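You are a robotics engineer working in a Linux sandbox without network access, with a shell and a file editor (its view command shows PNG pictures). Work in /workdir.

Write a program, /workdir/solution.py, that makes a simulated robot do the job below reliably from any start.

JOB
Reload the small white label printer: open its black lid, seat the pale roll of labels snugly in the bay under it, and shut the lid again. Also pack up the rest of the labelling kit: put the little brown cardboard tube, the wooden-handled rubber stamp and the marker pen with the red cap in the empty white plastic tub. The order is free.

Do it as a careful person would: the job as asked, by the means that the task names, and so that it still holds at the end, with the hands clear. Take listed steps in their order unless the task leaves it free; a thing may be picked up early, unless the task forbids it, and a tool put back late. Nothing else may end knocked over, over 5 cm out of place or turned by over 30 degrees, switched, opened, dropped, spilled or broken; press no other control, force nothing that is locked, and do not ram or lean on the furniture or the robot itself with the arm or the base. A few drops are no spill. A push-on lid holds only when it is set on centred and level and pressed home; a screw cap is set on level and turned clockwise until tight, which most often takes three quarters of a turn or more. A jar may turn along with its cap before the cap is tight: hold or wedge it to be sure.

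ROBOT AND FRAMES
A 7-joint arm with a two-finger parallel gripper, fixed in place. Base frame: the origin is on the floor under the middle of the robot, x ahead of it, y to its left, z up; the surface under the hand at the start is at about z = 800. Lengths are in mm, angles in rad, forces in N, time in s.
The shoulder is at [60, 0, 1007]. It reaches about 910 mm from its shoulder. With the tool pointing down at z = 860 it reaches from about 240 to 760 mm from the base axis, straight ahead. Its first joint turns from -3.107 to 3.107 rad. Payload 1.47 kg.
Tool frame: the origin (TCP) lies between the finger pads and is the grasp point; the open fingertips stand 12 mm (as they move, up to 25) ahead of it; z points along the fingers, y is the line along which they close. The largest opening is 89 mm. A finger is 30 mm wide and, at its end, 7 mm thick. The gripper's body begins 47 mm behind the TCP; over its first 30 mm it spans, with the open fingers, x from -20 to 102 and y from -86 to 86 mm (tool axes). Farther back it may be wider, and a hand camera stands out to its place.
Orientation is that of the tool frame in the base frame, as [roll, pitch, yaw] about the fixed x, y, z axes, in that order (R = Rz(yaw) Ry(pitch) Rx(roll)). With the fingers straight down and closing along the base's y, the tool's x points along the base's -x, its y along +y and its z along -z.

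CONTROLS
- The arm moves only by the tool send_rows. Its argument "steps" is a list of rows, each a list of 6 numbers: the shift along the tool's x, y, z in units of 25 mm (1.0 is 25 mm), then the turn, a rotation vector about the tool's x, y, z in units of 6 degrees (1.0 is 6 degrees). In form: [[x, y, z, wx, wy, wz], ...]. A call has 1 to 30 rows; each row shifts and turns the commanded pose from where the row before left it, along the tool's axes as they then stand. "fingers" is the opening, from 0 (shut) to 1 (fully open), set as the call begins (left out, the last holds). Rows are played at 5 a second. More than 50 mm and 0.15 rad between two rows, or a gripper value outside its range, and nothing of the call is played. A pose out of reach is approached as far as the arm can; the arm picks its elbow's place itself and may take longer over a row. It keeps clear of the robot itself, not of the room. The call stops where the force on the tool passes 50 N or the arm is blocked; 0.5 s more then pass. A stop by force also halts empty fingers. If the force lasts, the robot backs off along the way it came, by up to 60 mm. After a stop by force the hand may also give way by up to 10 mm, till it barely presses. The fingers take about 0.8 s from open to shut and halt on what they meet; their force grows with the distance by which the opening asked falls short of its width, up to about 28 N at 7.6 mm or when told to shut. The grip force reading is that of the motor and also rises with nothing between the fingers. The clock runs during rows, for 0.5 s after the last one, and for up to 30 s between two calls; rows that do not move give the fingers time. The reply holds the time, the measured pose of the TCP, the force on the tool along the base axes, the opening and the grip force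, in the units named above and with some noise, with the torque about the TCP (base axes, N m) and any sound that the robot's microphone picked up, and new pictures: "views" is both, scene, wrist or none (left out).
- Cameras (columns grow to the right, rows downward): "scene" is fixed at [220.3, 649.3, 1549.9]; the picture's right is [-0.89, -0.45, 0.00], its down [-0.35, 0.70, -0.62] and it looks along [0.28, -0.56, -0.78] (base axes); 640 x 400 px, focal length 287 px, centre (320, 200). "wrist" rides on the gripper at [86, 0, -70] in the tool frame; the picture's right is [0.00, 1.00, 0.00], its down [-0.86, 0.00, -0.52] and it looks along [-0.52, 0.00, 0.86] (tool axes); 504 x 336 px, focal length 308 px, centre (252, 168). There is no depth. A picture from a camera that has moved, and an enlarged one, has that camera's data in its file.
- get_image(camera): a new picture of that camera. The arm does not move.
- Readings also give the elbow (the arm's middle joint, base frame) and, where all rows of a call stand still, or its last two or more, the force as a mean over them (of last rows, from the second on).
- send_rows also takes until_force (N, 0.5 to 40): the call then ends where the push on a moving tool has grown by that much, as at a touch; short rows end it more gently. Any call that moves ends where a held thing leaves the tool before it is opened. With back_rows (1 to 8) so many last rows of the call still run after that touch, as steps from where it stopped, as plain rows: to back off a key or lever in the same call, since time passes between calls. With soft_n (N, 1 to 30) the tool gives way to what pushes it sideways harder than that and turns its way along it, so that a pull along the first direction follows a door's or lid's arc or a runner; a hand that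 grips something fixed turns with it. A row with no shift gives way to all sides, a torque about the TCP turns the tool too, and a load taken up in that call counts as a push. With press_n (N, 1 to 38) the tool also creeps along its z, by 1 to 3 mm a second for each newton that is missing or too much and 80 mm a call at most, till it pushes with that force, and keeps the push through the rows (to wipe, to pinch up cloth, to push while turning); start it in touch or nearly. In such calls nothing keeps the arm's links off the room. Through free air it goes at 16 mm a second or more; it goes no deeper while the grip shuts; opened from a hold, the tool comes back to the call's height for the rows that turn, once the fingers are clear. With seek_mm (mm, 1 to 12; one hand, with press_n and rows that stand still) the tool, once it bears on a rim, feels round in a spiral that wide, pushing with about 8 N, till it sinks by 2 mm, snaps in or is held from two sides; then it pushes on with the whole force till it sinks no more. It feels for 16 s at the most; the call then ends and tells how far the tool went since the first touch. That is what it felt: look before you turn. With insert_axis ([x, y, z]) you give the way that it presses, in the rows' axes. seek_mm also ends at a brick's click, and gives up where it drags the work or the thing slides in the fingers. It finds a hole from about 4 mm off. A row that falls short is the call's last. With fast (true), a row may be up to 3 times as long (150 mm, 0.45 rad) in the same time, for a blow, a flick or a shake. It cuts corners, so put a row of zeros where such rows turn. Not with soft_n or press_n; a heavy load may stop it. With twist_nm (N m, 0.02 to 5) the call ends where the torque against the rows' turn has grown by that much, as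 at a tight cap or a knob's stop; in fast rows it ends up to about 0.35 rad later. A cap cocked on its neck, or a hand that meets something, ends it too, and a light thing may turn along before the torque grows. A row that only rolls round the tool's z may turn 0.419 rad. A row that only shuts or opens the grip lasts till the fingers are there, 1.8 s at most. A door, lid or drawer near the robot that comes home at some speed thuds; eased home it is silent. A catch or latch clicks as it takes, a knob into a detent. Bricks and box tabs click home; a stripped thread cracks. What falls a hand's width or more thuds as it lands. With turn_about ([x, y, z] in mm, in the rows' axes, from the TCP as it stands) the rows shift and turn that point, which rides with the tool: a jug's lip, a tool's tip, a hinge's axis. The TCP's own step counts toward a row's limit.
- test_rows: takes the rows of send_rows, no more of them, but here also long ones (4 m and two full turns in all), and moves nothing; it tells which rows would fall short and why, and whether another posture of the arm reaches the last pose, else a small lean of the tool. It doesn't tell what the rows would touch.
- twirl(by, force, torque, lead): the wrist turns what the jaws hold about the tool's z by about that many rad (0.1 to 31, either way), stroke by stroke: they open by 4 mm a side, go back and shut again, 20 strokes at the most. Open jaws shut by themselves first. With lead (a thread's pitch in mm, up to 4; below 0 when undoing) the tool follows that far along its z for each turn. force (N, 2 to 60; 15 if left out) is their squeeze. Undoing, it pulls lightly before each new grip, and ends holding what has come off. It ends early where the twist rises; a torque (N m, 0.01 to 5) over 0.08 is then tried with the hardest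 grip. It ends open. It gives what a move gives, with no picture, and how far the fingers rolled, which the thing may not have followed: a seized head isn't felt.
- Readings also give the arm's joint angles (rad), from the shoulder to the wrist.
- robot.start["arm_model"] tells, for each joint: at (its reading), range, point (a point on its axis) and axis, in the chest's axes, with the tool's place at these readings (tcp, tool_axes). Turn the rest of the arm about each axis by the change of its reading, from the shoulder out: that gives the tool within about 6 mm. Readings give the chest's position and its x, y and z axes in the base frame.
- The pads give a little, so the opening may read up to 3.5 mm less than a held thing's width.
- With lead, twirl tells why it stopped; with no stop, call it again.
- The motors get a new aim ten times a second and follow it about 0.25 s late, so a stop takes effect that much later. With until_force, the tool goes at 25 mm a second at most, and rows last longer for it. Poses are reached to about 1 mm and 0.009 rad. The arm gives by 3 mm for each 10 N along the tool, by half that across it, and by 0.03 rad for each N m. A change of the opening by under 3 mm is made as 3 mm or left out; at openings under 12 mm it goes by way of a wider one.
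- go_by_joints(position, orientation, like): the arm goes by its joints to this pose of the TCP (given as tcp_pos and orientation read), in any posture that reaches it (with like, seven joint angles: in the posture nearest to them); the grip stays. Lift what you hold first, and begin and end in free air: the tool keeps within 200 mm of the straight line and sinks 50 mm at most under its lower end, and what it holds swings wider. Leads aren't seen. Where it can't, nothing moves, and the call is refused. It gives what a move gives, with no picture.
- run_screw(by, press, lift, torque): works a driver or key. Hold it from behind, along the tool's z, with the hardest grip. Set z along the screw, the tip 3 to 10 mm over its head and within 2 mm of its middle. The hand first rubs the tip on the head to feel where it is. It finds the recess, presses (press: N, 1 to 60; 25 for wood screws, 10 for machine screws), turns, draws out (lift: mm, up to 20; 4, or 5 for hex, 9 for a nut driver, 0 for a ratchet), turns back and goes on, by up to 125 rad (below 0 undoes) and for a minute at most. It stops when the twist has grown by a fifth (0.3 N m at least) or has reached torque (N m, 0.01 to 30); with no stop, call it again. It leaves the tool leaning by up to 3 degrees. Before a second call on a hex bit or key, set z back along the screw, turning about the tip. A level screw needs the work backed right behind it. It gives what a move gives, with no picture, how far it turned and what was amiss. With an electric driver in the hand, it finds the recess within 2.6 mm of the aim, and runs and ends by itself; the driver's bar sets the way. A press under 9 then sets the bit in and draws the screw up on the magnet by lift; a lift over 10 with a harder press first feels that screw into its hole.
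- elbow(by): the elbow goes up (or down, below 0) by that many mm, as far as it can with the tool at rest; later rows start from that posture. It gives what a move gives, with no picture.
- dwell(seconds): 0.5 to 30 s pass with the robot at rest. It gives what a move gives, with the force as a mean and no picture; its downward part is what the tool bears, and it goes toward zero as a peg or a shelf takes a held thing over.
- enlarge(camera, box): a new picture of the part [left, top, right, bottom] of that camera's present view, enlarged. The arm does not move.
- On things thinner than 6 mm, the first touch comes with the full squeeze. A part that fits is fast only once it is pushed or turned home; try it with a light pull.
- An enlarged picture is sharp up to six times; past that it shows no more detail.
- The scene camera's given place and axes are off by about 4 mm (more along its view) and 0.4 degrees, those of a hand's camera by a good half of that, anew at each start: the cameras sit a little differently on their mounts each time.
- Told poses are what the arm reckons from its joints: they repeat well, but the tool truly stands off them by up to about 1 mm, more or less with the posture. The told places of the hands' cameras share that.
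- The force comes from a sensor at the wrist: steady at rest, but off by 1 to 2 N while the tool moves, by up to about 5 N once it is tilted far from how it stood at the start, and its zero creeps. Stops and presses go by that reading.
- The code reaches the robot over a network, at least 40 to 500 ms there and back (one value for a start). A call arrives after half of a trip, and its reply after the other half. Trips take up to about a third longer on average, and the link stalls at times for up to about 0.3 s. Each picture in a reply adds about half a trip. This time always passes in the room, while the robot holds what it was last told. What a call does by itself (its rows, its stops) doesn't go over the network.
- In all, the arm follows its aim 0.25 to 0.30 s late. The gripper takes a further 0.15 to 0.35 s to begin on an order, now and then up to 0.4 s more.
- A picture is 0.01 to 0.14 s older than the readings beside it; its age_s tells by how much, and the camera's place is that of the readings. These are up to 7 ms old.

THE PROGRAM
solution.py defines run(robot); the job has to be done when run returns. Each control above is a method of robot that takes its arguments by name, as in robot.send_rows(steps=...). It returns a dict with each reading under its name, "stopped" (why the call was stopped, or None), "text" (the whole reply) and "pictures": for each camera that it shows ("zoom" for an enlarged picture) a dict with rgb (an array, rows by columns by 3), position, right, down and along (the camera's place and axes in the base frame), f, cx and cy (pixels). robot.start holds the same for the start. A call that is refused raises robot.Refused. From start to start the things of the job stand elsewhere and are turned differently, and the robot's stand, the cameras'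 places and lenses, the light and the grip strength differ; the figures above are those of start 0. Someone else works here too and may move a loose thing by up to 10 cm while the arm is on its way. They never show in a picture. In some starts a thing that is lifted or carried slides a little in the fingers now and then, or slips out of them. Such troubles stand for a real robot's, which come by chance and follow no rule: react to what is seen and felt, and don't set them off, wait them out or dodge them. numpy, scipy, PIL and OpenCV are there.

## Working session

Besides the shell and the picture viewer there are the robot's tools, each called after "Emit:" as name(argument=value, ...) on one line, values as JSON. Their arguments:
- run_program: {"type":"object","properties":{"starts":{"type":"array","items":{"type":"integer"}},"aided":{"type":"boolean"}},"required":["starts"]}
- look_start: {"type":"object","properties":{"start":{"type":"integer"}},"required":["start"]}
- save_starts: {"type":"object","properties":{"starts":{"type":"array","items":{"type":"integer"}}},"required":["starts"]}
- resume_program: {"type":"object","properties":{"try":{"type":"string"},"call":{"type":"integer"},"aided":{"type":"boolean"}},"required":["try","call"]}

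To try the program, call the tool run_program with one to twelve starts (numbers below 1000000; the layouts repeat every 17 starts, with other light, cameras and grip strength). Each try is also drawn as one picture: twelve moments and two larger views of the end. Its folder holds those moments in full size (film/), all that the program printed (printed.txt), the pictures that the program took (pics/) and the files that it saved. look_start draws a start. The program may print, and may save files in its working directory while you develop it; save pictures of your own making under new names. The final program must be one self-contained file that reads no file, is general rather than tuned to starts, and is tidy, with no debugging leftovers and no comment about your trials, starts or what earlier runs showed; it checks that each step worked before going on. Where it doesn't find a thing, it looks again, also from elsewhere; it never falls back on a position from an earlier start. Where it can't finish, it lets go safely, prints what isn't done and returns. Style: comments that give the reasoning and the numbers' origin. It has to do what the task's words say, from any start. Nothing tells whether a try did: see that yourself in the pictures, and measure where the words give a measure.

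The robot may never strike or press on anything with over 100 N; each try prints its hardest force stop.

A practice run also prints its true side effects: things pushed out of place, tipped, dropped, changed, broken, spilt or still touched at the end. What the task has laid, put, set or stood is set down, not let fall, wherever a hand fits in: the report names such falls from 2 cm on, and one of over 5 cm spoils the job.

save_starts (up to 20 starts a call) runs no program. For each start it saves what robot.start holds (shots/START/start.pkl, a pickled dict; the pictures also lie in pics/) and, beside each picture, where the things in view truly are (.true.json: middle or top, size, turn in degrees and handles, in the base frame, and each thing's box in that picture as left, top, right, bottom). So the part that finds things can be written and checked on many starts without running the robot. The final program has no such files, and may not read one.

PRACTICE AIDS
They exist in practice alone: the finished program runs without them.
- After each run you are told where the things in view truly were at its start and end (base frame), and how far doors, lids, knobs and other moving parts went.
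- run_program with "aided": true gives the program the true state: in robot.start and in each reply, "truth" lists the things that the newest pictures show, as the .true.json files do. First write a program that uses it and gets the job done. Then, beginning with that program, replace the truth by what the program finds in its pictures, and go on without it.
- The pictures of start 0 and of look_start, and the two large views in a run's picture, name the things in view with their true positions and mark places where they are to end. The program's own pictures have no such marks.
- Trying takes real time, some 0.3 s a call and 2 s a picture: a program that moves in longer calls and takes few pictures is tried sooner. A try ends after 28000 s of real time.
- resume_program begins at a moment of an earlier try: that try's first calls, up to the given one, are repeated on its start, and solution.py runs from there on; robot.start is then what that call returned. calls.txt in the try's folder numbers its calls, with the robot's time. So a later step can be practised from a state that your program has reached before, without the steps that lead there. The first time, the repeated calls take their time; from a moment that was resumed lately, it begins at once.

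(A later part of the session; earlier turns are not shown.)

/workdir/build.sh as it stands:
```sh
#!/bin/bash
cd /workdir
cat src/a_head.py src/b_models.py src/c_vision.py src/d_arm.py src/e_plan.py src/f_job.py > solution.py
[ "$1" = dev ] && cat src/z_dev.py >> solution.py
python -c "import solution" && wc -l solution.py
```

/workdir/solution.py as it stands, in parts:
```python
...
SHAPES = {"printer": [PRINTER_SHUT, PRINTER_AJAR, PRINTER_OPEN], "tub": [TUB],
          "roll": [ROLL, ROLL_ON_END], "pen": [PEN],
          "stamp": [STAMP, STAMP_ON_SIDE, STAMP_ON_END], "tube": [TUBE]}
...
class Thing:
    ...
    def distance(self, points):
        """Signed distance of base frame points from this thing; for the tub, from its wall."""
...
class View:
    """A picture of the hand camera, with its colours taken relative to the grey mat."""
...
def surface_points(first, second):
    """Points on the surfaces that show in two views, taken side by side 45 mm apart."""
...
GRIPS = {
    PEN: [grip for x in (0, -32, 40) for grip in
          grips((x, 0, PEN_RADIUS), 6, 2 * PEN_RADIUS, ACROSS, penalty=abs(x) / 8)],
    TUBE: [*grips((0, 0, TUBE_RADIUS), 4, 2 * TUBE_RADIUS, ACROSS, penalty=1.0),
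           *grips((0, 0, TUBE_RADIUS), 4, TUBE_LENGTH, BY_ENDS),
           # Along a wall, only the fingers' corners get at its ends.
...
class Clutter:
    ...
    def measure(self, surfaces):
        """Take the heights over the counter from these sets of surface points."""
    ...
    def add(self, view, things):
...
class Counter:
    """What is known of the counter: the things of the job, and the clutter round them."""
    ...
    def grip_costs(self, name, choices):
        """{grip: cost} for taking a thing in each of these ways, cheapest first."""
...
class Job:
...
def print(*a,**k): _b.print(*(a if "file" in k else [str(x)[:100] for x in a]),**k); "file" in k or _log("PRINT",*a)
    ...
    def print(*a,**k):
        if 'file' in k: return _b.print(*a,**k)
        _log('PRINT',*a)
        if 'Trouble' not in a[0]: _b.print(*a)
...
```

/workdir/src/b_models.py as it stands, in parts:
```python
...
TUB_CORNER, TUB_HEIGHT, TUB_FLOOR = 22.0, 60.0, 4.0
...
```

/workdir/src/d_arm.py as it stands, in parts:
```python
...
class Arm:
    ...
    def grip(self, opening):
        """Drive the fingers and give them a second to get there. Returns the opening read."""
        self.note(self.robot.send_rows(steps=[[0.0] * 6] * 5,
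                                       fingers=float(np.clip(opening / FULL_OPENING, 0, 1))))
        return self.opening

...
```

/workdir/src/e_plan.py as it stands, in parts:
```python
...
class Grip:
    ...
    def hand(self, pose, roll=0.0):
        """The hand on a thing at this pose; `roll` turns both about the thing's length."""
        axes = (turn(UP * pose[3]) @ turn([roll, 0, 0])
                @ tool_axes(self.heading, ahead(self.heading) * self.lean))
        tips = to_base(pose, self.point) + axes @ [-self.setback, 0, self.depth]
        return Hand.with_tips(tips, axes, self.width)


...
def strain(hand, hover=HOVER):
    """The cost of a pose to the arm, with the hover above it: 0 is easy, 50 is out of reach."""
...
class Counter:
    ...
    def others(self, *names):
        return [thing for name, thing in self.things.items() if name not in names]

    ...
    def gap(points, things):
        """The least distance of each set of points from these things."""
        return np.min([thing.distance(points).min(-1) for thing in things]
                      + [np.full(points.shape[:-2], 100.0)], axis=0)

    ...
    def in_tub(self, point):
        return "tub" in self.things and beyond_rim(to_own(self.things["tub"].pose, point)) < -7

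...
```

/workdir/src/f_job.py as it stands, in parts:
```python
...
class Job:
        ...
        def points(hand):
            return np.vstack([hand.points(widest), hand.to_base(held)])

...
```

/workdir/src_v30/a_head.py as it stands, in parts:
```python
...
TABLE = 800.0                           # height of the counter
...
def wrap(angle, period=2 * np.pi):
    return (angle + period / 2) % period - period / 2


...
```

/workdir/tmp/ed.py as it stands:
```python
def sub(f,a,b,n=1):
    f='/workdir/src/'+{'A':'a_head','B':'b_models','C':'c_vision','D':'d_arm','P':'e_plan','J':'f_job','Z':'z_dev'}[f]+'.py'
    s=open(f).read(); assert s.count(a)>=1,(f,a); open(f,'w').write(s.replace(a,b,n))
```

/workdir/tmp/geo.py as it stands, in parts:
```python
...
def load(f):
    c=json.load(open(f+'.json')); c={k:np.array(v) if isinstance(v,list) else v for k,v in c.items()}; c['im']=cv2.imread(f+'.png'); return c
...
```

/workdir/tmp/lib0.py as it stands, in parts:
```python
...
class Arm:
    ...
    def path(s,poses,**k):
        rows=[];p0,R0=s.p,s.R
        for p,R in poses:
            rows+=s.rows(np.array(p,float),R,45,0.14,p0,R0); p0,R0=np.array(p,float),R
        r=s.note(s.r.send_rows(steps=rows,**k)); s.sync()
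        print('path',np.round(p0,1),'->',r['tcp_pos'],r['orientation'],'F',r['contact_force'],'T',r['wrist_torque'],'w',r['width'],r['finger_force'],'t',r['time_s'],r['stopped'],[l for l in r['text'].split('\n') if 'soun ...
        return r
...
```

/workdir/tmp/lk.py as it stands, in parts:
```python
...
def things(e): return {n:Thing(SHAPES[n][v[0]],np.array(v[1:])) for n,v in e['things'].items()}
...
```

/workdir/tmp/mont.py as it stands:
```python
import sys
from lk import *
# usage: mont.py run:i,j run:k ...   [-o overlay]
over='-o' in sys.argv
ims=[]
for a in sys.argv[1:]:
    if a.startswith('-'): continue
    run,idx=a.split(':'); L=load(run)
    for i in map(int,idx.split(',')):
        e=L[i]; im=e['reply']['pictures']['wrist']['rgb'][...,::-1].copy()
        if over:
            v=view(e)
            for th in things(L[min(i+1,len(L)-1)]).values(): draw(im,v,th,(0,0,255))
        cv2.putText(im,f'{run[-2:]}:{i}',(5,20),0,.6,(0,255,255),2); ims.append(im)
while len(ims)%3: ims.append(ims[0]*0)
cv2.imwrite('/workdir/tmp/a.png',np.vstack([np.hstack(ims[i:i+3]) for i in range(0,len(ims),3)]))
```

```bash
cd /workdir; cut -c1-150 runs/040_start16/log.txt | grep -n -v '^zz' | sed -n 68,125p
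```

```text
68:   FIT pen [0] 0.90 seen 1.00 [710.7 -49.8 804.    1.4] err -4.3 1.2 0.5
69:   FIT stamp [0] 0.91 seen 1.00 [445.7  89.5 800.    2.4] err -5.3 2.5 0.1
70:   FIT tube [0] 0.88 seen 1.00 [661.1  25.4 800.    0.6] err -1.9 1.4 -0.7
71:t327.6 tcp[485.8 -44.  995.9] h90 l[-0. 31.] F[-0.3, 0.3, -0.1] w88.8 g0.1 q[-0.4 -0.   0.   2.   0.5  1.4 -2.1] 
72:t328.6 tcp[485.4 -43.4 996.1] h90 l[-0. 31.] F[-0.4, 0.8, -0.1] w88.8 g0.0 q[-0.4 -0.   0.   2.   0.5  1.4 -2.1] 
73:LOOK 20 mat [ 4.82  0.01 -0.09] 
74:   FIT printer [0] 0.83 seen 1.00 [480.6  -5.3 800.   -0.1] err -5.4 -2.3 -0.4
75:t335.0 tcp[486.3  31.  995.5] h-90 l[  0. -31.] F[0.0, -0.1, -0.6] w88.8 g0.0 q[-0.4 -0.1  0.8  2.1 -0.5  1.3  2.1] 
76:t336.0 tcp[486.3  31.  995.7] h-90 l[  0. -31.] F[-0.2, -0.2, -0.6] w88.8 g0.0 q[-0.4 -0.1  0.8  2.1 -0.5  1.3  2. ] 
77:LOOK 21 mat [ 4.82  0.01 -0.09] 
78:   FIT printer [0] 0.79 seen 1.00 [486.4  -0.9 800.   -0.1] err 0.4 2.1 -0.4
79:t340.0 tcp[ 669.4  -58.  1045.6] h-0 l[31.  0.] F[0.5, 0.4, 0.0] w88.8 g0.1 q[-0.6  0.1  0.5  1.9  0.   0.6 -0.1] 
80:t341.0 tcp[ 669.5  -57.9 1045.5] h-1 l[31.  0.] F[0.2, 0.2, -0.1] w88.8 g0.1 q[-0.6  0.1  0.5  1.9  0.   0.6 -0.1] 
81:LOOK 22 mat [ 4.82  0.   -0.09] 
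82:   FIT tub [0] 0.90 seen 0.95 [711.2 -60.5 800.    1.9] err -0.8 0.5 0.1
83:   FIT pen [0] 0.91 seen 1.00 [714.3 -53.8 804.    1.4] err -0.7 -2.8 0.5
84:t343.1 tcp[ 623.6   25.1 1045.1] h0 l[31. -0.] F[0.2, 0.0, -0.3] w88.8 g0.0 q[-0.5 -0.1  0.5  2.1  0.   0.6  0. ] 
85:t344.1 tcp[ 623.6   25.  1045.1] h0 l[31. -0.] F[0.1, 0.0, 0.0] w88.8 g0.1 q[-0.5 -0.1  0.5  2.1  0.   0.6  0. ] 
86:LOOK 23 mat [ 4.83  0.   -0.09] 
87:   FIT pen [0] 0.83 seen 1.00 [714.8 -56.  804.    1.4] err -0.2 -5.0 -0.5
88:   FIT tub [0] 0.83 seen 0.94 [711.9 -62.  800.    1.9] err -0.1 -1.0 0.1
89:t351.6 tcp[657.   23.1 939. ] h33 l[10.  6.] F[-0.2, 0.5, -0.3] w34.0 g0.1 q[-0.5  0.4  0.6  1.8 -0.1  0.9 -0.5] 
90:t352.6 tcp[656.8  23.1 939. ] h33 l[10.  6.] F[-0.4, 0.1, -0.2] w34.0 g0.2 q[-0.5  0.4  0.6  1.8 -0.1  0.9 -0.5] 
91:LOOK 24 mat [ 4.9   0.01 -0.09] 
92:   FIT tube [0] 0.89 seen 0.84 [662.4  24.5 800.    0.6] err -0.6 0.5 -0.7
93:   FIT pen [0] 0.87 seen 1.00 [715.  -57.5 804.    1.4] err -0.0 -6.5 -0.1
94:t356.4 tcp[658.3  22.2 869.9] h33 l[10.  6.] F[-0.1, 0.2, 0.2] w34.0 g0.1 q[-0.5  0.5  0.6  1.8 -0.2  0.7 -0.4] 
95:t357.4 tcp[658.5  22.  870.3] h33 l[10.  6.] F[-0.1, 0.4, 0.0] w34.0 g0.0 q[-0.5  0.5  0.6  1.8 -0.2  0.7 -0.4] 
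96:LOOK 25 mat [ 4.91  0.   -0.09] 
97:   FIT tube [0] 0.87 seen 0.97 [662.1  23.9 800.    0.6] err -0.9 -0.1 -0.7
98:   FIT pen [0] 0.87 seen 0.85 [715.  -59.6 804.    1.4] err -0.0 -8.6 -0.6
99:t360.1 tcp[658.5  21.7 831. ] h34 l[10.  7.] F[0.2, 0.2, 2.9] w34.3 g0.2 q[-0.5  0.5  0.5  1.9 -0.2  0.6 -0.4] 
100:t366.6 tcp[658.9  20.8 831.7] h34 l[10.  7.] F[0.1, 0.2, 3.9] w15.1 g27.2 q[-0.5  0.5  0.5  1.9 -0.2  0.6 -0.4] 
101:t369.3 tcp[658.8  20.8 831.7] h34 l[10.  7.] F[-0.3, 0.2, -0.3] w34.0 g0.0 q[-0.5  0.5  0.5  1.9 -0.2  0.6 -0.4] 
102:PRINT Trouble: the fingers did not get the tube, or not it alone
103:t370.8 tcp[658.8  21.8 928. ] h33 l[10.  7.] F[0.2, 0.4, -0.1] w34.0 g0.1 q[-0.5  0.4  0.6  1.8 -0.1  0.9 -0.5] 
104:t374.1 tcp[ 625.    23.6 1155.6] h-0 l[31.  0.] F[0.1, -0.1, -0.2] w88.3 g0.0 q[-0.5 -0.1  0.6  1.8  0.1  0.9  0. ] 
105:t375.1 tcp[ 625.1   23.6 1155.1] h0 l[31.  0.] F[0.2, 0.1, -0.3] w88.3 g0.0 q[-0.5 -0.1  0.6  1.8  0.1  0.9 -0. ] 
106:LOOK 26 mat [ 4.86  0.   -0.09] 
107:   FIT pen [0] 0.87 seen 1.00 [727.2 -38.1 804.    1.7] err 0.2 -4.1 0.8
108:   FIT pen [0] 0.87 seen 1.00 [727.2 -38.1 804.    1.7] err 0.2 -4.1 0.8
109:   FIT tub [0] 0.87 seen 1.00 [725.7 -43.2 800.    2.1] err -0.3 -0.2 0.0
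110:   FIT tub [0] 0.87 seen 1.00 [725.7 -43.2 800.    2.1] err -0.3 -0.2 0.0
111:   FIT tube [0] 0.16 seen 1.00 [661.2  27.2 800.    0.6] err -1.8 1.2 0.2
112:t378.1 tcp[ 582.3  159.8 1155.5] h0 l[31.  0.] F[0.1, 0.6, -0.3] w88.3 g0.0 q[-0.5 -0.2  0.8  1.9 -0.   0.9  0.3] 
113:t379.1 tcp[ 582.5  159.4 1155.1] h0 l[31.  0.] F[-0.2, 0.2, -0.4] w88.3 g0.0 q[-0.5 -0.2  0.8  1.9 -0.   0.9  0.3] 
114:LOOK 27 mat [ 4.83  0.   -0.09] 
115:   FIT stamp [0] 0.91 seen 1.00 [448.   86.5 800.    2.5] err -3.0 -0.5 0.4
116:   FIT pen [0] 0.91 seen 1.00 [727.2 -39.8 804.    1.7] err 0.2 -5.8 0.3
117:   FIT tub [0] 0.85 seen 1.00 [725.6 -45.3 800.    2.2] err -0.4 -2.3 0.4
118:   FIT roll [0] 0.97 seen 1.00 [485.5 216.3 800.    1.8] err -1.5 1.3 -0.2
119:t381.8 tcp[ 625.9   24.  1045.8] h-0 l[31.  0.] F[0.1, -0.1, -0.3] w88.3 g0.0 q[-0.5 -0.1  0.6  2.1  0.   0.6  0. ] 
120:t382.8 tcp[ 625.8   24.4 1046.2] h0 l[31.  0.] F[0.0, -0.2, -0.4] w88.3 g0.1 q[-0.5 -0.1  0.6  2.1  0.   0.6  0. ] 
121:LOOK 28 mat [ 4.93  0.   -0.09] 
122:   FIT tube [0] 0.22 seen 1.00 [662.   27.4 800.    0.6] err -1.0 1.4 0.3
123:t385.3 tcp[ 562.5 -119.9 1157. ] h0 l[31. -0.] F[0.0, 0.3, -0.2] w88.3 g0.1 q[-0.6 -0.3  0.3  2.   0.3  0.9 -0.4] 
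124:t386.3 tcp[ 562.6 -119.6 1156.6] h0 l[31. -0.] F[0.1, 0.2, -0.1] w88.3 g0.1 q[-0.6 -0.3  0.3  2.   0.3  0.9 -0.4] 
125:LOOK 29 mat [ 4.88  0.   -0.08] 
```

```bash
cd /workdir; ./build.sh >/dev/null; cd tmp; python mont.py 040_start16:23,25,26,28; ls -la a.png
```

```text
-rw-r--r-- 1 agent agent 894297 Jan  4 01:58 a.png
```

View /workdir/tmp/a.png

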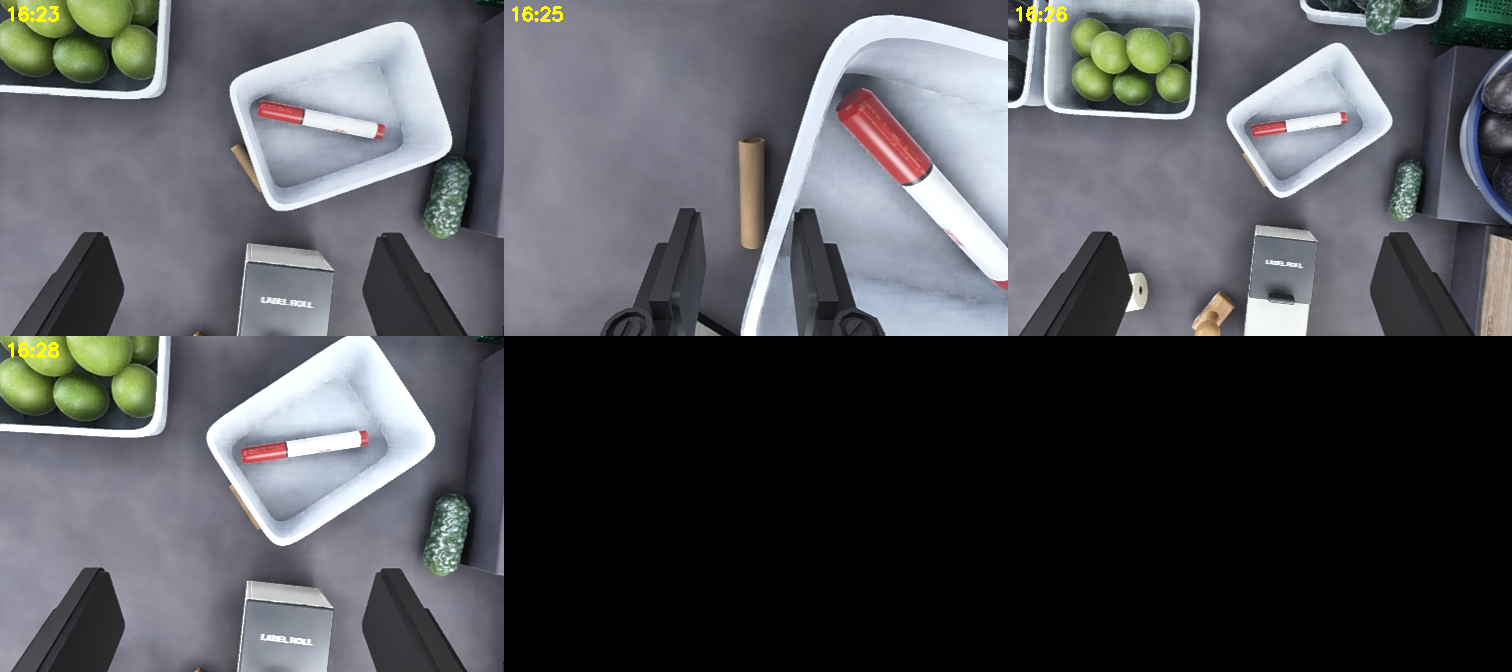

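```bash
cd /workdir/tmp; python - <<'P'
from ed import sub
sub('P','''            # Open fingers may straddle the tub's wall, which only shows once they are shut.
            risk = max(self.risk(name, hand.points(opening)[None])[0]
                       for opening in (grip.opening(), grip.width))
''','''            points = hand.points(grip.opening())
            # A finger that goes down inside the tub would pinch its wall along with the thing.
            straddles = np.any(self.in_tub(points[points[:, 2] < TABLE + TUB_HEIGHT / 2]))
            risk = self.risk(name, points[None])[0] + 100 * straddles
''')
P
cd ..; ./build.sh dev
```

```text
1719 solution.py
```

Emit:
resume_program(try="036_start16", call=117, aided=true)

```text
start 16: the program ran to its end; ended at 813 s after 251 calls; force stops 0; side effects: none; picture: runs/041_start16/film.png
truly, at the start (base frame, mm): label roll lid middle [535.0, -8.0, 876.0], turned to -0.0 degrees (shut 0.0, open 105.0); label roll middle [487.0, 215.0, 824.0], turned 101.0 degrees; spent roll core middle [588.0, 248.0, 806.0], turned 81.0 degrees; empty white tub middle [710.0, -57.0, 830.0], turned -70.0 degrees; rubber stamp middle [451.0, 87.0, 839.0], turned 140.0 degrees; marker pen middle [466.0, 417.0, 809.0], turned -33.0 degrees; label printer middle [486.0, -3.0, 836.0], turned -96.0 degrees; avocado middle [649.0, -253.0, 942.0], turned -144.0 degrees; avocado middle [690.0, -257.0, 977.0], turned 74.0 degrees; dark cucumber middle [633.0, -186.0, 816.0], turned -13.0 degrees; avocado middle [702.0, -237.0, 921.0], turned 106.0 degrees; avocado middle [741.0, -222.0, 955.0], turned 85.0 degrees
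truly, at the end (base frame, mm): label roll lid middle [535.0, -9.0, 876.0], turned to 0.0 degrees (shut 0.0, open 105.0); spent roll core middle [648.0, 69.0, 806.0], turned 18.0 degrees; empty white tub middle [686.0, -17.0, 830.0], turned -70.0 degrees; rubber stamp middle [711.0, -38.0, 843.0], turned -98.0 degrees; marker pen middle [690.0, -9.0, 814.0], turned 80.0 degrees; label printer middle [486.0, -4.0, 836.0], turned -96.0 degrees; avocado middle [649.0, -253.0, 942.0], turned -144.0 degrees; avocado middle [690.0, -257.0, 977.0], turned 74.0 degrees; dark cucumber middle [633.0, -186.0, 816.0], turned -13.0 degrees; avocado middle [702.0, -237.0, 921.0], turned 106.0 degrees; avocado middle [741.0, -222.0, 955.0], turned 85.0 degrees; avocado middle [727.0, -271.0, 958.0], turned 75.0 degrees; avocado middle [670.0, -318.0, 955.0], turned 95.0 degrees; deep enamel bowl middle [698.0, -304.0, 898.0], turned 84.0 degrees; lettuce middle [455.0, -376.0, 920.0], turned 84.0 degrees; lime middle [780.0, 138.0, 829.0], turned 167.0 degrees
truly, parts that move: label roll lid turns from 0 (shut) to 105 (open) degrees: -0 at the start, -0 to 101.2 on the way, 0 at the end; water mister trigger turns from 0 (shut) to 20 (open) degrees: -0 at the start, -0 to -0 on the way, -0 at the end
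Trouble: the fingers could not get down to the tube
Trouble: the fingers could not get down to the tube
Trouble: the tube had to be pushed free first
Trouble: the tube is nowhere to be seen
Trouble: a move ended early: stopped in row 5: the held thing left the tool
Trouble: the tube is nowhere to be seen
Not done: the tube is not in the tub
```

```bash
cd /workdir/tmp; python - <<'P'
from ed import sub
sub('P','''            points = hand.points(grip.opening())
            # A finger that goes down inside the tub would pinch its wall along with the thing.
            straddles = np.any(self.in_tub(points[points[:, 2] < TABLE + TUB_HEIGHT / 2]))
            risk = self.risk(name, points[None])[0] + 100 * straddles
''','''            risk = self.risk_on_mat(name, hand.points(grip.opening())[None])[0]
''')
sub('P','''    def failures(self, name, hand):''','''    def risk_on_mat(self, name, points):
        """The same for a thing outside the tub. A finger inside would drag the tub along."""
        inside = self.in_tub(points) & (points[..., 2] < TABLE + TUB_HEIGHT / 2)
        return self.risk(name, points) + 100 * inside.any(-1)

    def failures(self, name, hand):''')
sub('P','''            cost = (self.risk(name, hand.points(0) + shifts).max() + strain(hand) + abs(side) / 3
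                    + self.risk(name, body + shifts).mean() + 2 * self.risk(name, room).mean()
                    + 25 * self.failures(name, hand))
''','''            cost = (self.risk_on_mat(name, hand.points(0) + shifts).max() + strain(hand)
                    + self.risk(name, body + shifts).mean() + 2 * self.risk(name, room).mean()
                    + abs(side) / 3 + 25 * self.failures(name, hand))
''')
P
cd ..; ./build.sh dev
```

```text
1721 solution.py
```

Emit:
resume_program(try="036_start16", call=117, aided=true)

```text
start 16: the program ran to its end; ended at 811 s after 238 calls; force stops 0; side effects: none; picture: runs/042_start16/film.png
truly, at the start (base frame, mm): label roll lid middle [535.0, -8.0, 876.0], turned to -0.0 degrees (shut 0.0, open 105.0); label roll middle [487.0, 215.0, 824.0], turned 101.0 degrees; spent roll core middle [588.0, 248.0, 806.0], turned 81.0 degrees; empty white tub middle [710.0, -57.0, 830.0], turned -70.0 degrees; rubber stamp middle [451.0, 87.0, 839.0], turned 140.0 degrees; marker pen middle [466.0, 417.0, 809.0], turned -33.0 degrees; label printer middle [486.0, -3.0, 836.0], turned -96.0 degrees; avocado middle [649.0, -253.0, 942.0], turned -144.0 degrees; avocado middle [690.0, -257.0, 977.0], turned 74.0 degrees; dark cucumber middle [633.0, -186.0, 816.0], turned -13.0 degrees; avocado middle [702.0, -237.0, 921.0], turned 106.0 degrees; avocado middle [741.0, -222.0, 955.0], turned 85.0 degrees
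truly, at the end (base frame, mm): label roll lid middle [536.0, -11.0, 876.0], turned to 0.0 degrees (shut 0.0, open 105.0); spent roll core middle [775.0, -44.0, 810.0], turned 112.0 degrees; empty white tub middle [733.0, -62.0, 830.0], turned -74.0 degrees; rubber stamp middle [706.0, -27.0, 843.0], turned -118.0 degrees; marker pen middle [735.0, -52.0, 814.0], turned 77.0 degrees; label printer middle [487.0, -5.0, 836.0], turned -97.0 degrees; avocado middle [649.0, -253.0, 942.0], turned -144.0 degrees; avocado middle [690.0, -257.0, 977.0], turned 74.0 degrees; dark cucumber middle [633.0, -186.0, 816.0], turned -13.0 degrees; avocado middle [702.0, -237.0, 921.0], turned 106.0 degrees; avocado middle [741.0, -222.0, 955.0], turned 85.0 degrees; avocado middle [727.0, -271.0, 958.0], turned 75.0 degrees; avocado middle [670.0, -318.0, 955.0], turned 95.0 degrees; deep enamel bowl middle [698.0, -304.0, 898.0], turned 84.0 degrees; lettuce middle [455.0, -376.0, 920.0], turned 84.0 degrees; avocado middle [737.0, -325.0, 946.0], turned 68.0 degrees
truly, parts that move: label roll lid turns from 0 (shut) to 105 (open) degrees: -0 at the start, -0 to 98.7 on the way, 0 at the end; water mister trigger turns from 0 (shut) to 20 (open) degrees: -0 at the start, -0 to -0 on the way, -0 at the end
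Trouble: the fingers could not get down to the tube
Trouble: the fingers could not get down to the tube
Trouble: a move ended early: stopped in row 16: the force on the tool changed by as much as was aske
Trouble: the fingers could not get down to the tube
Trouble: a move ended early: stopped in row 16: the force on the tool changed by as much as was aske
Trouble: the fingers could not get down to the tube
Trouble: a move ended early: stopped in row 27: the force on the tool changed by as much as was aske
Trouble: a move ended early: stopped in row 5: the held thing left the tool
Trouble: the roll had to be laid elsewhere first
Done.
```

Emit:
resume_program(try="036_start14", call=143, aided=true)

```text
start 14: the program ran to its end; ended at 896 s after 279 calls; force stops 0; side effects: none; picture: runs/043_start14/film.png
truly, at the start (base frame, mm): label roll lid middle [467.0, 63.0, 876.0], turned to -0.0 degrees (shut 0.0, open 105.0); label roll middle [461.0, 190.0, 824.0], turned -27.0 degrees; spent roll core middle [362.0, 339.0, 806.0], turned 17.0 degrees; empty white tub middle [645.0, -22.0, 830.0], turned 177.0 degrees; rubber stamp middle [381.0, 435.0, 839.0], turned -37.0 degrees; marker pen middle [334.0, 257.0, 809.0], turned -137.0 degrees
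truly, at the end (base frame, mm): label roll lid middle [466.0, 67.0, 876.0], turned to -0.0 degrees (shut 0.0, open 105.0); spent roll core middle [546.0, 138.0, 806.0], turned 50.0 degrees; empty white tub middle [672.0, -27.0, 830.0], turned 176.0 degrees; rubber stamp middle [693.0, -12.0, 843.0], turned -24.0 degrees; marker pen middle [672.0, -34.0, 814.0], turned 160.0 degrees; label printer middle [417.0, 68.0, 836.0], turned -91.0 degrees; dark cucumber middle [551.0, 106.0, 817.0], turned -130.0 degrees; avocado middle [594.0, -175.0, 942.0], turned -141.0 degrees; avocado middle [635.0, -177.0, 977.0], turned 77.0 degrees; avocado middle [646.0, -156.0, 921.0], turned 109.0 degrees; avocado middle [683.0, -140.0, 955.0], turned 88.0 degrees; avocado middle [559.0, -222.0, 953.0], turned 119.0 degrees; lime middle [704.0, 223.0, 829.0], turned 170.0 degrees; avocado middle [673.0, -189.0, 958.0], turned 78.0 degrees; lime middle [695.0, 281.0, 828.0], turned -145.0 degrees; lime middle [737.0, 250.0, 856.0], turned -172.0 degrees
truly, parts that move: label roll lid turns from 0 (shut) to 105 (open) degrees: -0 at the start, -0 to 103.2 on the way, -0 at the end; water mister trigger turns from 0 (shut) to 20 (open) degrees: -0 at the start, -0 to -0 on the way, -0 at the end
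Trouble: the fingers could not get down to the pen
Trouble: the fingers could not get down to the pen
Trouble: the pen had to be pushed free first
Trouble: the fingers could not get down to the tube
Trouble: the fingers could not get down to the tube
Trouble: a move ended early: stopped in row 11: the force on the tool changed by as much as was aske
Trouble: the fingers could not get down to the tube
Trouble: a move ended early: stopped in row 11: the force on the tool changed by as much as was aske
Trouble: the fingers could not get down to the tube
Trouble: a move ended early: stopped in row 11: the force on the tool changed by as much as was aske
Trouble: the fingers could not get down to the tube
Trouble: a move ended early: stopped in row 11: the force on the tool changed by as much as was aske
Trouble: the fingers could not get down to the tube
Trouble: a move ended early: stopped in row 11: the force on the tool changed by as much as was aske
Trouble: the fingers could not get down to the tube
Trouble: a move ended early: stopped in row 11: the force on the tool changed by as much as was aske
Trouble: the fingers could not get down to the tube
Trouble: a move ended early: stopped in row 11: the force on the tool changed by as much as was aske
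Trouble: the fingers could not get down to the tube
Not done: the tube is not in the tub
```

```bash
cd /workdir; grep -n -B3 -A1 'row 11' runs/043_start14/log.txt | grep -v FIT | cut -c1-150 | head -40; grep -n -B2 'could not get down to the tube' runs/043_start14/log.txt | grep -E 'tcp' | cut -c1-140; grep -n -E 'LOOK|get down to the tube' runs/043_start14/log.txt | sed -n 36,52p | cut -c1-60
```

```text
202-t492.5 tcp[507.7 106.4 936.9] h49 l[0. 0.] F[0.2, -0.8, -0.6] w0.0 g20.0 q[ 0.1  0.   0.1  2.1  0.   1.  -0.6] 
203:t495.3 tcp[507.6 106.9 901.9] h49 l[-0. -0.] F[-0.8, -1.3, 0.5] w0.0 g20.8 q[ 0.1  0.   0.1  2.2 -0.   0.9 -0.6] stopped in row 11: the force on t
204:PRINT Trouble: a move ended early: stopped in row 11: the force on the tool changed by as much as was asked
205-t497.0 tcp[507.6 107.2 902.6] h49 l[-0. -0.] F[-0.3, -0.1, 1.4] w9.5 g0.1 q[ 0.1  0.   0.1  2.2 -0.   0.9 -0.6] 
--
227-t521.5 tcp[508.3 107.  937. ] h-131 l[0. 0.] F[0.2, -1.4, -0.5] w0.0 g22.5 q[-0.2  0.   0.5  2.1  0.   1.   2.5] 
228:t524.3 tcp[508.7 107.2 901.9] h-131 l[0. 0.] F[-0.7, -1.3, 0.3] w0.0 g22.6 q[-0.2  0.1  0.5  2.2 -0.   0.9  2.5] stopped in row 11: the force on t
229:PRINT Trouble: a move ended early: stopped in row 11: the force on the tool changed by as much as was asked
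230-t525.9 tcp[508.6 107.5 902.9] h-131 l[0. 0.] F[-0.2, -0.3, 1.5] w9.5 g0.0 q[-0.2  0.1  0.5  2.2 -0.   0.9  2.5] 
--
251-t555.9 tcp[507.9 106.1 936.8] h50 l[ 0. -0.] F[0.1, -1.2, -0.5] w0.0 g22.7 q[ 0.1  0.   0.1  2.1 -0.   1.  -0.6] 
252:t558.7 tcp[508.2 106.6 902. ] h50 l[ 0. -0.] F[-0.4, -1.3, 0.1] w0.0 g21.9 q[ 0.1  0.   0.1  2.2 -0.   0.9 -0.6] stopped in row 11: the force on t
253:PRINT Trouble: a move ended early: stopped in row 11: the force on the tool changed by as much as was asked
254-t560.4 tcp[508.2 106.7 902.8] h50 l[ 0. -0.] F[0.4, -0.6, 1.4] w9.9 g0.2 q[ 0.1  0.   0.1  2.2 -0.   0.9 -0.6] 
--
415-LOOK 73 mat [ 4.76 -0.09 -0.14] 
417-t759.4 tcp[508.3 105.9 937.8] h-131 l[-0. -0.] F[0.4, -1.3, -0.4] w0.0 g21.9 q[-0.5  0.   0.7  2.1 -0.   1.   2.5] 
418:t762.3 tcp[507.6 105.8 902. ] h-130 l[-0. -0.] F[0.2, -1.5, 0.6] w0.0 g22.3 q[-0.5  0.1  0.7  2.2 -0.1  0.9  2.5] stopped in row 11: the force on 
419:PRINT Trouble: a move ended early: stopped in row 11: the force on the tool changed by as much as was asked
420-t763.9 tcp[507.6 106.5 902.7] h-130 l[-0. -0.] F[-0.3, -0.2, 1.8] w9.5 g0.1 q[-0.5  0.1  0.7  2.2 -0.1  0.9  2.5] 
--
435-LOOK 76 mat [ 4.62 -0.09 -0.14] 
437-t793.9 tcp[507.5 106.6 937.3] h49 l[0. 0.] F[0.2, -1.5, -0.7] w0.0 g23.2 q[ 0.  -0.   0.2  2.1  0.   1.  -0.6] 
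438:t796.7 tcp[507.6 106.7 901.9] h49 l[0. 0.] F[-0.3, -1.4, 0.2] w0.0 g21.8 q[ 0.   0.   0.2  2.2 -0.   0.9 -0.6] stopped in row 11: the force on the
439:PRINT Trouble: a move ended early: stopped in row 11: the force on the tool changed by as much as was asked
440-t798.4 tcp[507.9 106.7 902.7] h49 l[ 0. -0.] F[1.0, -1.5, 1.4] w9.9 g0.1 q[ 0.   0.   0.2  2.2 -0.   0.9 -0.6] 
--
456-LOOK 79 mat [ 4.74 -0.09 -0.14] 
458-t823.2 tcp[508.3 107.7 936.9] h-131 l[0. 0.] F[0.1, -1.3, -0.6] w0.0 g23.1 q[-0.3 -0.   0.6  2.1  0.   1.   2.5] 
459:t826.0 tcp[508.  107.  902.1] h-131 l[0. 0.] F[-0.4, -1.2, 0.3] w0.0 g21.9 q[-0.3  0.1  0.6  2.2 -0.   0.9  2.6] stopped in row 11: the force on t
460:PRINT Trouble: a move ended early: stopped in row 11: the force on the tool changed by as much as was asked
461-t827.6 tcp[507.9 107.3 902.7] h-131 l[0. 0.] F[-0.3, -0.3, 1.6] w9.5 g0.0 q[-0.3  0.1  0.6  2.2 -0.   0.9  2.6] 
--
476-LOOK 82 mat [ 4.71 -0.09 -0.14] 
478-t856.9 tcp[508.  106.3 937.3] h-41 l[-0. -0.] F[0.1, -1.1, -0.5] w0.0 g22.6 q[-0.1  0.   0.3  2.1 -0.   1.   1. ] 
479:t859.7 tcp[508.3 106.4 901.9] h-41 l[-0.  0.] F[-0.3, -1.2, 0.3] w0.0 g22.4 q[-0.1  0.1  0.3  2.2 -0.   0.9  1. ] stopped in row 11: the force on 
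480:PRINT Trouble: a move ended early: stopped in row 11: the force on the tool changed by as much as was asked
481-t861.8 tcp[508.5 106.4 902.6] h-41 l[-0.  0.] F[1.1, -0.3, 1.7] w9.5 g0.1 q[-0.1  0.   0.3  2.2 -0.   0.9  1. ] 
182-t464.5 tcp[538.6 146.  885.9] h-40 l[ 0. -0.] F[0.0, -1.0, 0.2] w78.5 g0.0 q[-0.   0.2  0.4  2.  -0.1  0.9  1.1] stopped in row 2: the f
194-t480.9 tcp[538.5 146.5 885.8] h139 l[-0.  0.] F[-0.5, -1.2, 0.6] w78.9 g1.0 q[ 0.2  0.2  0.1  2.  -0.   0.9 -2.1] stopped in row 2: the 
218-t510.8 tcp[539.  147.  885.5] h-41 l[-0. -0.] F[-0.3, -1.0, 0.8] w78.9 g0.3 q[-0.   0.2  0.3  2.  -0.1  0.9  1.1] stopped in row 2: the 
242-t544.5 tcp[538.7 146.2 885.4] h140 l[-0. -0.] F[-0.1, -1.2, 0.2] w78.9 g0.1 q[ 0.2  0.2  0.1  2.  -0.   0.9 -2.1] stopped in row 2: the 
267-t574.4 tcp[537.9 146.3 885.7] h-41 l[-0.  0.] F[-0.1, -1.1, -0.3] w79.2 g0.3 q[ 0.   0.2  0.3  2.  -0.1  0.9  1.1] stopped in row 2: the
430-t782.2 tcp[538.3 146.7 885. ] h139 l[-0. -0.] F[0.5, -1.2, 0.1] w78.9 g0.0 q[ 0.1  0.2  0.2  2.  -0.1  0.9 -2.1] stopped in row 2: the f
451-t812.5 tcp[538.4 146.4 885.5] h-41 l[-0.  0.] F[-0.4, -1.2, 0.2] w79.2 g0.3 q[-0.1  0.2  0.4  2.  -0.1  0.9  1.1] stopped in row 2: the 
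471-t845.8 tcp[538.4 146.6 885.4] h139 l[-0.  0.] F[-0.3, -0.8, -0.1] w78.9 g0.5 q[ 0.2  0.2  0.1  2.  -0.   0.9 -2.1] stopped in row 2: the
491-t880.0 tcp[539.1 145.3 886.2] h-40 l[ 18. -16.] F[-0.3, -0.9, -0.2] w79.2 g0.6 q[-0.2  0.1  0.6  2.2 -0.7  0.7  1.6] stopped in row 2: t
158:LOOK 35 mat [ 4.59 -0.09 -0.14] in hand [36.6 -0.7 29. ]
167:LOOK 36 mat [ 4.69 -0.09 -0.15] 
172:LOOK 37 mat [ 4.62 -0.09 -0.14] 
178:LOOK 38 mat [ 4.63 -0.09 -0.14] 
183:PRINT Trouble: the fingers could not get down to the tub
187:LOOK 39 mat [ 4.65 -0.09 -0.14] 
192:LOOK 40 mat [ 4.62 -0.09 -0.14] 
195:PRINT Trouble: the fingers could not get down to the tub
199:LOOK 41 mat [ 4.7  -0.09 -0.14] 
209:LOOK 42 mat [ 4.65 -0.09 -0.14] 
215:LOOK 43 mat [ 4.71 -0.08 -0.14] 
219:PRINT Trouble: the fingers could not get down to the tub
223:LOOK 44 mat [ 4.76 -0.09 -0.14] 
234:LOOK 45 mat [ 4.66 -0.09 -0.14] 
240:LOOK 46 mat [ 4.65 -0.09 -0.14] 
243:PRINT Trouble: the fingers could not get down to the tub
247:LOOK 47 mat [ 4.65 -0.09 -0.14] 
```

```bash
cd /workdir; ./build.sh >/dev/null; cd tmp; python mont.py 043_start14:37,38,40
```

```text
(no output)
```

View /workdir/tmp/a.png

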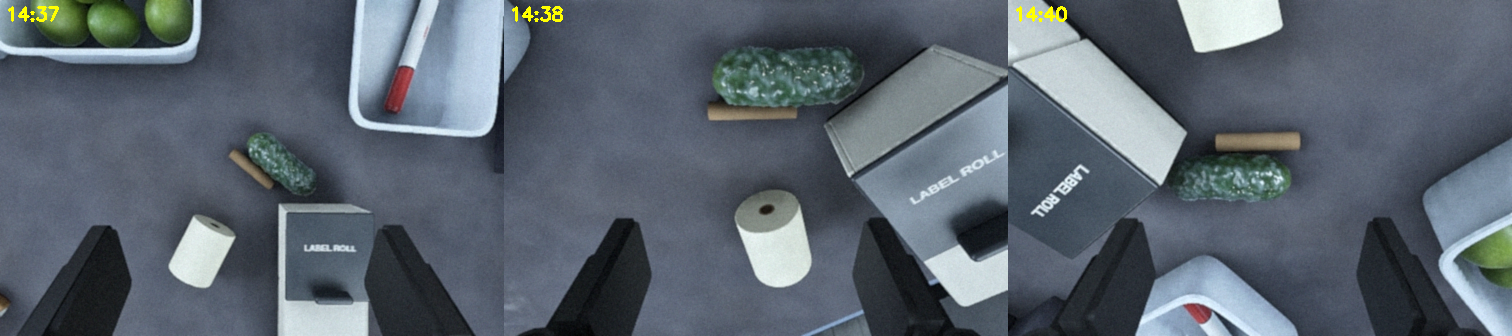

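```bash
cd /workdir/tmp; python - <<'P'
from ed import sub
sub('P','''                   and abs(hand.heading - tried.heading) < 0.4 for other, tried in self.failed)''',
'''                   and abs(wrap(hand.heading - tried.heading, np.pi)) < 0.4
                   for other, tried in self.failed)''')
sub('P','''            costs[grip] = grip.penalty + strain(hand) + risk + 6 * self.failures(name, hand)
''','''            risk += (risk + 6) * self.failures(name, hand)      # it has proved to be real
            costs[grip] = grip.penalty + strain(hand) + risk
''')
sub('P','''            cost = (self.risk_on_mat(name, hand.points(0) + shifts).max() + strain(hand)
                    + self.risk(name, body + shifts).mean() + 2 * self.risk(name, room).mean()
                    + abs(side) / 3 + 25 * self.failures(name, hand))
            options.append((cost, hand, shifts[-1, 0]))
''','''            risk = (self.risk_on_mat(name, hand.points(0) + shifts).max()
                    + self.risk(name, body + shifts).mean() + 2 * self.risk(name, room).mean())
            risk += (risk + 25) * self.failures(name, hand)
            options.append((risk + strain(hand) + abs(side) / 3, hand, shifts[-1, 0]))
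''')
P
cd ..; ./build.sh dev
```

```text
1723 solution.py
```

Emit:
resume_program(try="036_start14", call=143, aided=true)

```text
start 14: the program ran to its end; ended at 890 s after 286 calls; force stops 0; side effects: none; picture: runs/044_start14/film.png
truly, at the start (base frame, mm): label roll lid middle [467.0, 63.0, 876.0], turned to -0.0 degrees (shut 0.0, open 105.0); label roll middle [461.0, 190.0, 824.0], turned -27.0 degrees; spent roll core middle [362.0, 339.0, 806.0], turned 17.0 degrees; empty white tub middle [645.0, -22.0, 830.0], turned 177.0 degrees; rubber stamp middle [381.0, 435.0, 839.0], turned -37.0 degrees; marker pen middle [334.0, 257.0, 809.0], turned -137.0 degrees
truly, at the end (base frame, mm): label roll lid middle [464.0, 64.0, 876.0], turned to -0.0 degrees (shut 0.0, open 105.0); spent roll core middle [525.0, 124.0, 806.0], turned 58.0 degrees; empty white tub middle [672.0, -26.0, 830.0], turned 176.0 degrees; rubber stamp middle [704.0, -12.0, 843.0], turned -21.0 degrees; marker pen middle [673.0, -35.0, 814.0], turned -20.0 degrees; label printer middle [415.0, 67.0, 836.0], turned -93.0 degrees; dark cucumber middle [544.0, 108.0, 817.0], turned -126.0 degrees; avocado middle [594.0, -175.0, 942.0], turned -141.0 degrees; avocado middle [635.0, -177.0, 977.0], turned 77.0 degrees; avocado middle [646.0, -156.0, 921.0], turned 109.0 degrees; avocado middle [559.0, -222.0, 953.0], turned 119.0 degrees; avocado middle [683.0, -140.0, 955.0], turned 88.0 degrees; lime middle [704.0, 223.0, 829.0], turned 170.0 degrees; avocado middle [673.0, -189.0, 958.0], turned 78.0 degrees; avocado middle [619.0, -239.0, 955.0], turned 98.0 degrees; lime middle [695.0, 281.0, 828.0], turned -145.0 degrees
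truly, parts that move: label roll lid turns from 0 (shut) to 105 (open) degrees: -0 at the start, -0 to 101.5 on the way, -0 at the end; water mister trigger turns from 0 (shut) to 20 (open) degrees: -0 at the start, -0 to -0 on the way, -0 at the end
Trouble: the fingers could not get down to the pen
Trouble: the fingers could not get down to the tube
Trouble: the fingers could not get down to the tube
Trouble: a move ended early: stopped in row 11: the force on the tool changed by as much as was aske
Trouble: the fingers could not get down to the tube
Trouble: a move ended early: stopped in row 11: the force on the tool changed by as much as was aske
Trouble: the fingers could not get down to the tube
Trouble: a move ended early: stopped in row 11: the force on the tool changed by as much as was aske
Trouble: the fingers could not get down to the tube
Trouble: a move ended early: stopped in row 11: the force on the tool changed by as much as was aske
Trouble: the fingers could not get down to the tube
Trouble: the tube had to be pushed free first
Trouble: the tube is not where it was
Trouble: the fingers could not get down to the tube
Trouble: a move ended early: stopped in row 11: the force on the tool changed by as much as was aske
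Trouble: the tube is not where it was
Trouble: the tube is not where it was
Not done: the tube is not in the tub
```

```bash
cd /workdir; ./build.sh >/dev/null; cat > tmp/replay.py <<'P'
import sys,pickle; sys.path.insert(0,'/workdir')
from solution import *
np.set_printoptions(suppress=True,precision=1)
def rebuild(run,k,extra=()):
    L=pickle.load(open(f'/workdir/runs/{run}/looks.pkl','rb'))
    V=lambda i: View(L[i]['reply'],L[i]['mat'],L[i]['offset'])
    T=lambda i: {n:Thing(SHAPES[n][t[0]],np.array(t[1:])) for n,t in L[i]['things'].items()}
    c=Counter(); vs=[V(i) for i in range(20)]
    c.clutter.measure([surface_points(vs[i],vs[i+1]) for i in range(0,20,2)])
    for i in range(0,20,2): c.clutter.add(vs[i],T(20).values())
    for i in extra: c.clutter.add(V(i),T(i+1).values())
    c.things.update(T(k)); return c
if __name__=='__main__':
    run,k,name=sys.argv[1],int(sys.argv[2]),sys.argv[3]
    c=rebuild(run,k+1,[22,k]); t=c.things[name]; print(t.pose)
    for g,cost in list(c.grip_costs(name,GRIPS[t.shape]).items())[:22]:
        h=g.hand(t.pose); p=h.points(g.opening())[None]
        print(f'{cost:.0f} w{g.width} h{np.degrees(g.heading):.0f} l{np.degrees(g.lean):.0f} play{g.play} sb{g.setback} clutter {c.clutter.cost(p)[0]:.0f}',{n:round(float(o.distance(p).min())) for n,o in c.things.items() if n!=name and o.distance(p).min()<10})
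P
grep -n -E 'LOOK|get down to the tube' runs/044_start14/log.txt | grep -B3 -m1 'get down' | cut -c1-40
```

```text
133:LOOK 32 mat [ 4.67 -0.09 -0.14] 
139:LOOK 33 mat [ 4.67 -0.09 -0.14] 
144:LOOK 34 mat [ 4.58 -0.09 -0.14] 
147:PRINT Trouble: the fingers could not
```

```bash
cd /workdir; python tmp/replay.py 044_start14 33 tube
```

```text
[539.5 143.3 800.    0.9]
121 w57.0 h-90 l0 play11.0 sb12 clutter 37 {'printer': -10}
123 w57.0 h90 l0 play11.0 sb-12 clutter 37 {'printer': -10}
138 w57.0 h-90 l0 play6.0 sb12 clutter 38 {'printer': -13}
140 w57.0 h90 l0 play6.0 sb-12 clutter 38 {'printer': -13}
227 w12.0 h180 l24 play6.0 sb0.0 clutter 216 {}
241 w12.0 h0 l-12 play6.0 sb0.0 clutter 238 {}
247 w12.0 h180 l12 play6.0 sb0.0 clutter 238 {}
253 w12.0 h0 l12 play6.0 sb0.0 clutter 249 {}
253 w12.0 h0 l0 play6.0 sb0.0 clutter 251 {}
258 w12.0 h180 l0 play6.0 sb0.0 clutter 251 {}
269 w57.0 h-90 l24 play11.0 sb0.0 clutter 221 {'printer': -5}
271 w57.0 h90 l-24 play11.0 sb0.0 clutter 221 {'printer': -5, 'roll': -1}
271 w12.0 h0 l24 play6.0 sb0.0 clutter 259 {'printer': 3, 'roll': 10}
275 w12.0 h0 l-24 play6.0 sb0.0 clutter 270 {}
301 w12.0 h180 l-12 play6.0 sb0.0 clutter 249 {'printer': -5}
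307 w57.0 h-90 l24 play6.0 sb0.0 clutter 252 {'printer': -6}
310 w57.0 h90 l-24 play6.0 sb0.0 clutter 252 {'printer': -6, 'roll': -1}
327 w12.0 h0 l-24 play11.0 sb0.0 clutter 323 {}
333 w12.0 h180 l24 play11.0 sb0.0 clutter 323 {}
335 w57.0 h-90 l12 play11.0 sb0.0 clutter 272 {'printer': -9}
338 w57.0 h90 l-12 play11.0 sb0.0 clutter 272 {'printer': -9}
342 w12.0 h0 l-12 play11.0 sb0.0 clutter 340 {}
```

```bash
cd /workdir/tmp; python - <<'P'
from ed import sub
sub('P','''        """The same for a thing outside the tub. A finger inside would drag the tub along."""
        inside = self.in_tub(points) & (points[..., 2] < TABLE + TUB_HEIGHT / 2)
        return self.risk(name, points) + 100 * inside.any(-1)
''','''        """The same for a thing outside the tub. Worse than to brush any fruit is to put a finger
        in the tub, which drags it along, or to come down squarely on another thing.
        """
        inside = self.in_tub(points) & (points[..., 2] < TABLE + TUB_HEIGHT / 2)
        barred = inside.any(-1) | (self.gap(points, self.others(name)) < -6)
        return self.risk(name, points) + 300 * barred
''')
P
cd ..; ./build.sh dev
```

```text
1726 solution.py
```

Emit:
resume_program(try="036_start14", call=143, aided=true)

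```text
start 14: the program ran to its end; ended at 963 s after 315 calls; force stops 0; side effects: none; picture: runs/045_start14/film.png
truly, at the start (base frame, mm): label roll lid middle [467.0, 63.0, 876.0], turned to -0.0 degrees (shut 0.0, open 105.0); label roll middle [461.0, 190.0, 824.0], turned -27.0 degrees; spent roll core middle [362.0, 339.0, 806.0], turned 17.0 degrees; empty white tub middle [645.0, -22.0, 830.0], turned 177.0 degrees; rubber stamp middle [381.0, 435.0, 839.0], turned -37.0 degrees; marker pen middle [334.0, 257.0, 809.0], turned -137.0 degrees
truly, at the end (base frame, mm): label roll lid middle [466.0, 64.0, 876.0], turned to 0.0 degrees (shut 0.0, open 105.0); spent roll core middle [516.0, 74.0, 806.0], turned 83.0 degrees; empty white tub middle [672.0, -27.0, 830.0], turned 176.0 degrees; rubber stamp middle [641.0, -41.0, 843.0], turned -34.0 degrees; marker pen middle [676.0, -7.0, 813.0], turned 161.0 degrees; label printer middle [417.0, 67.0, 836.0], turned -93.0 degrees; dark cucumber middle [551.0, 101.0, 817.0], turned -122.0 degrees; avocado middle [594.0, -175.0, 942.0], turned -141.0 degrees; avocado middle [635.0, -177.0, 977.0], turned 77.0 degrees; avocado middle [646.0, -156.0, 921.0], turned 109.0 degrees; avocado middle [683.0, -140.0, 955.0], turned 88.0 degrees; avocado middle [559.0, -222.0, 953.0], turned 119.0 degrees; lime middle [704.0, 223.0, 829.0], turned 170.0 degrees; avocado middle [673.0, -189.0, 958.0], turned 78.0 degrees; avocado middle [619.0, -239.0, 955.0], turned 98.0 degrees; lime middle [737.0, 250.0, 856.0], turned -172.0 degrees
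truly, parts that move: label roll lid turns from 0 (shut) to 105 (open) degrees: -0 at the start, -0 to 100.4 on the way, 0 at the end; water mister trigger turns from 0 (shut) to 20 (open) degrees: -0 at the start, -0 to -0 on the way, -0 at the end
Trouble: the fingers could not get down to the pen
Trouble: the fingers could not get down to the pen
Trouble: the pen had to be pushed free first
Trouble: the fingers could not get down to the tube
Trouble: the fingers could not get down to the tube
Trouble: a move ended early: stopped in row 22: the force on the tool changed by as much as was aske
Trouble: the fingers could not get down to the tube
Trouble: a move ended early: stopped in row 23: the force on the tool changed by as much as was aske
Trouble: the fingers could not get down to the tube
Trouble: the tube had to be pushed free first
Trouble: the fingers could not get down to the tube
Trouble: a move ended early: stopped in row 11: the force on the tool changed by as much as was aske
Trouble: the fingers could not get down to the tube
Trouble: a move ended early: stopped in row 25: the force on the tool changed by as much as was aske
Trouble: the fingers could not get down to the tube
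Trouble: a move ended early: stopped in row 11: the force on the tool changed by as much as was aske
Trouble: the fingers could not get down to the tube
Trouble: the tube had to be pushed free first
Trouble: the tube is nowhere to be seen
Not done: the tube is not in the tub
```

```bash
cd /workdir; ./build.sh; awk 'length>100' solution.py; python -m pyflakes solution.py 2>&1 | head; python - <<'P'
import re,collections
s=open('/workdir/solution.py').read()
names=set(re.findall(r'def (\w+)',s))|set(re.findall(r'\b([A-Z][A-Z_]{2,})\b',s))
print([n for n in names if len(re.findall(r'\b'+n+r'\b',s))<2])
print(re.findall(r'.*(?:start \d|trial|earlier run|open\(|pickle|truth).*',s))
P
```

```text
1609 solution.py
python3.13: No module named pyflakes
['INTER_LINEAR', 'CC_STAT_AREA', 'MORPH_ELLIPSE', 'INTER_AREA']
[]
```

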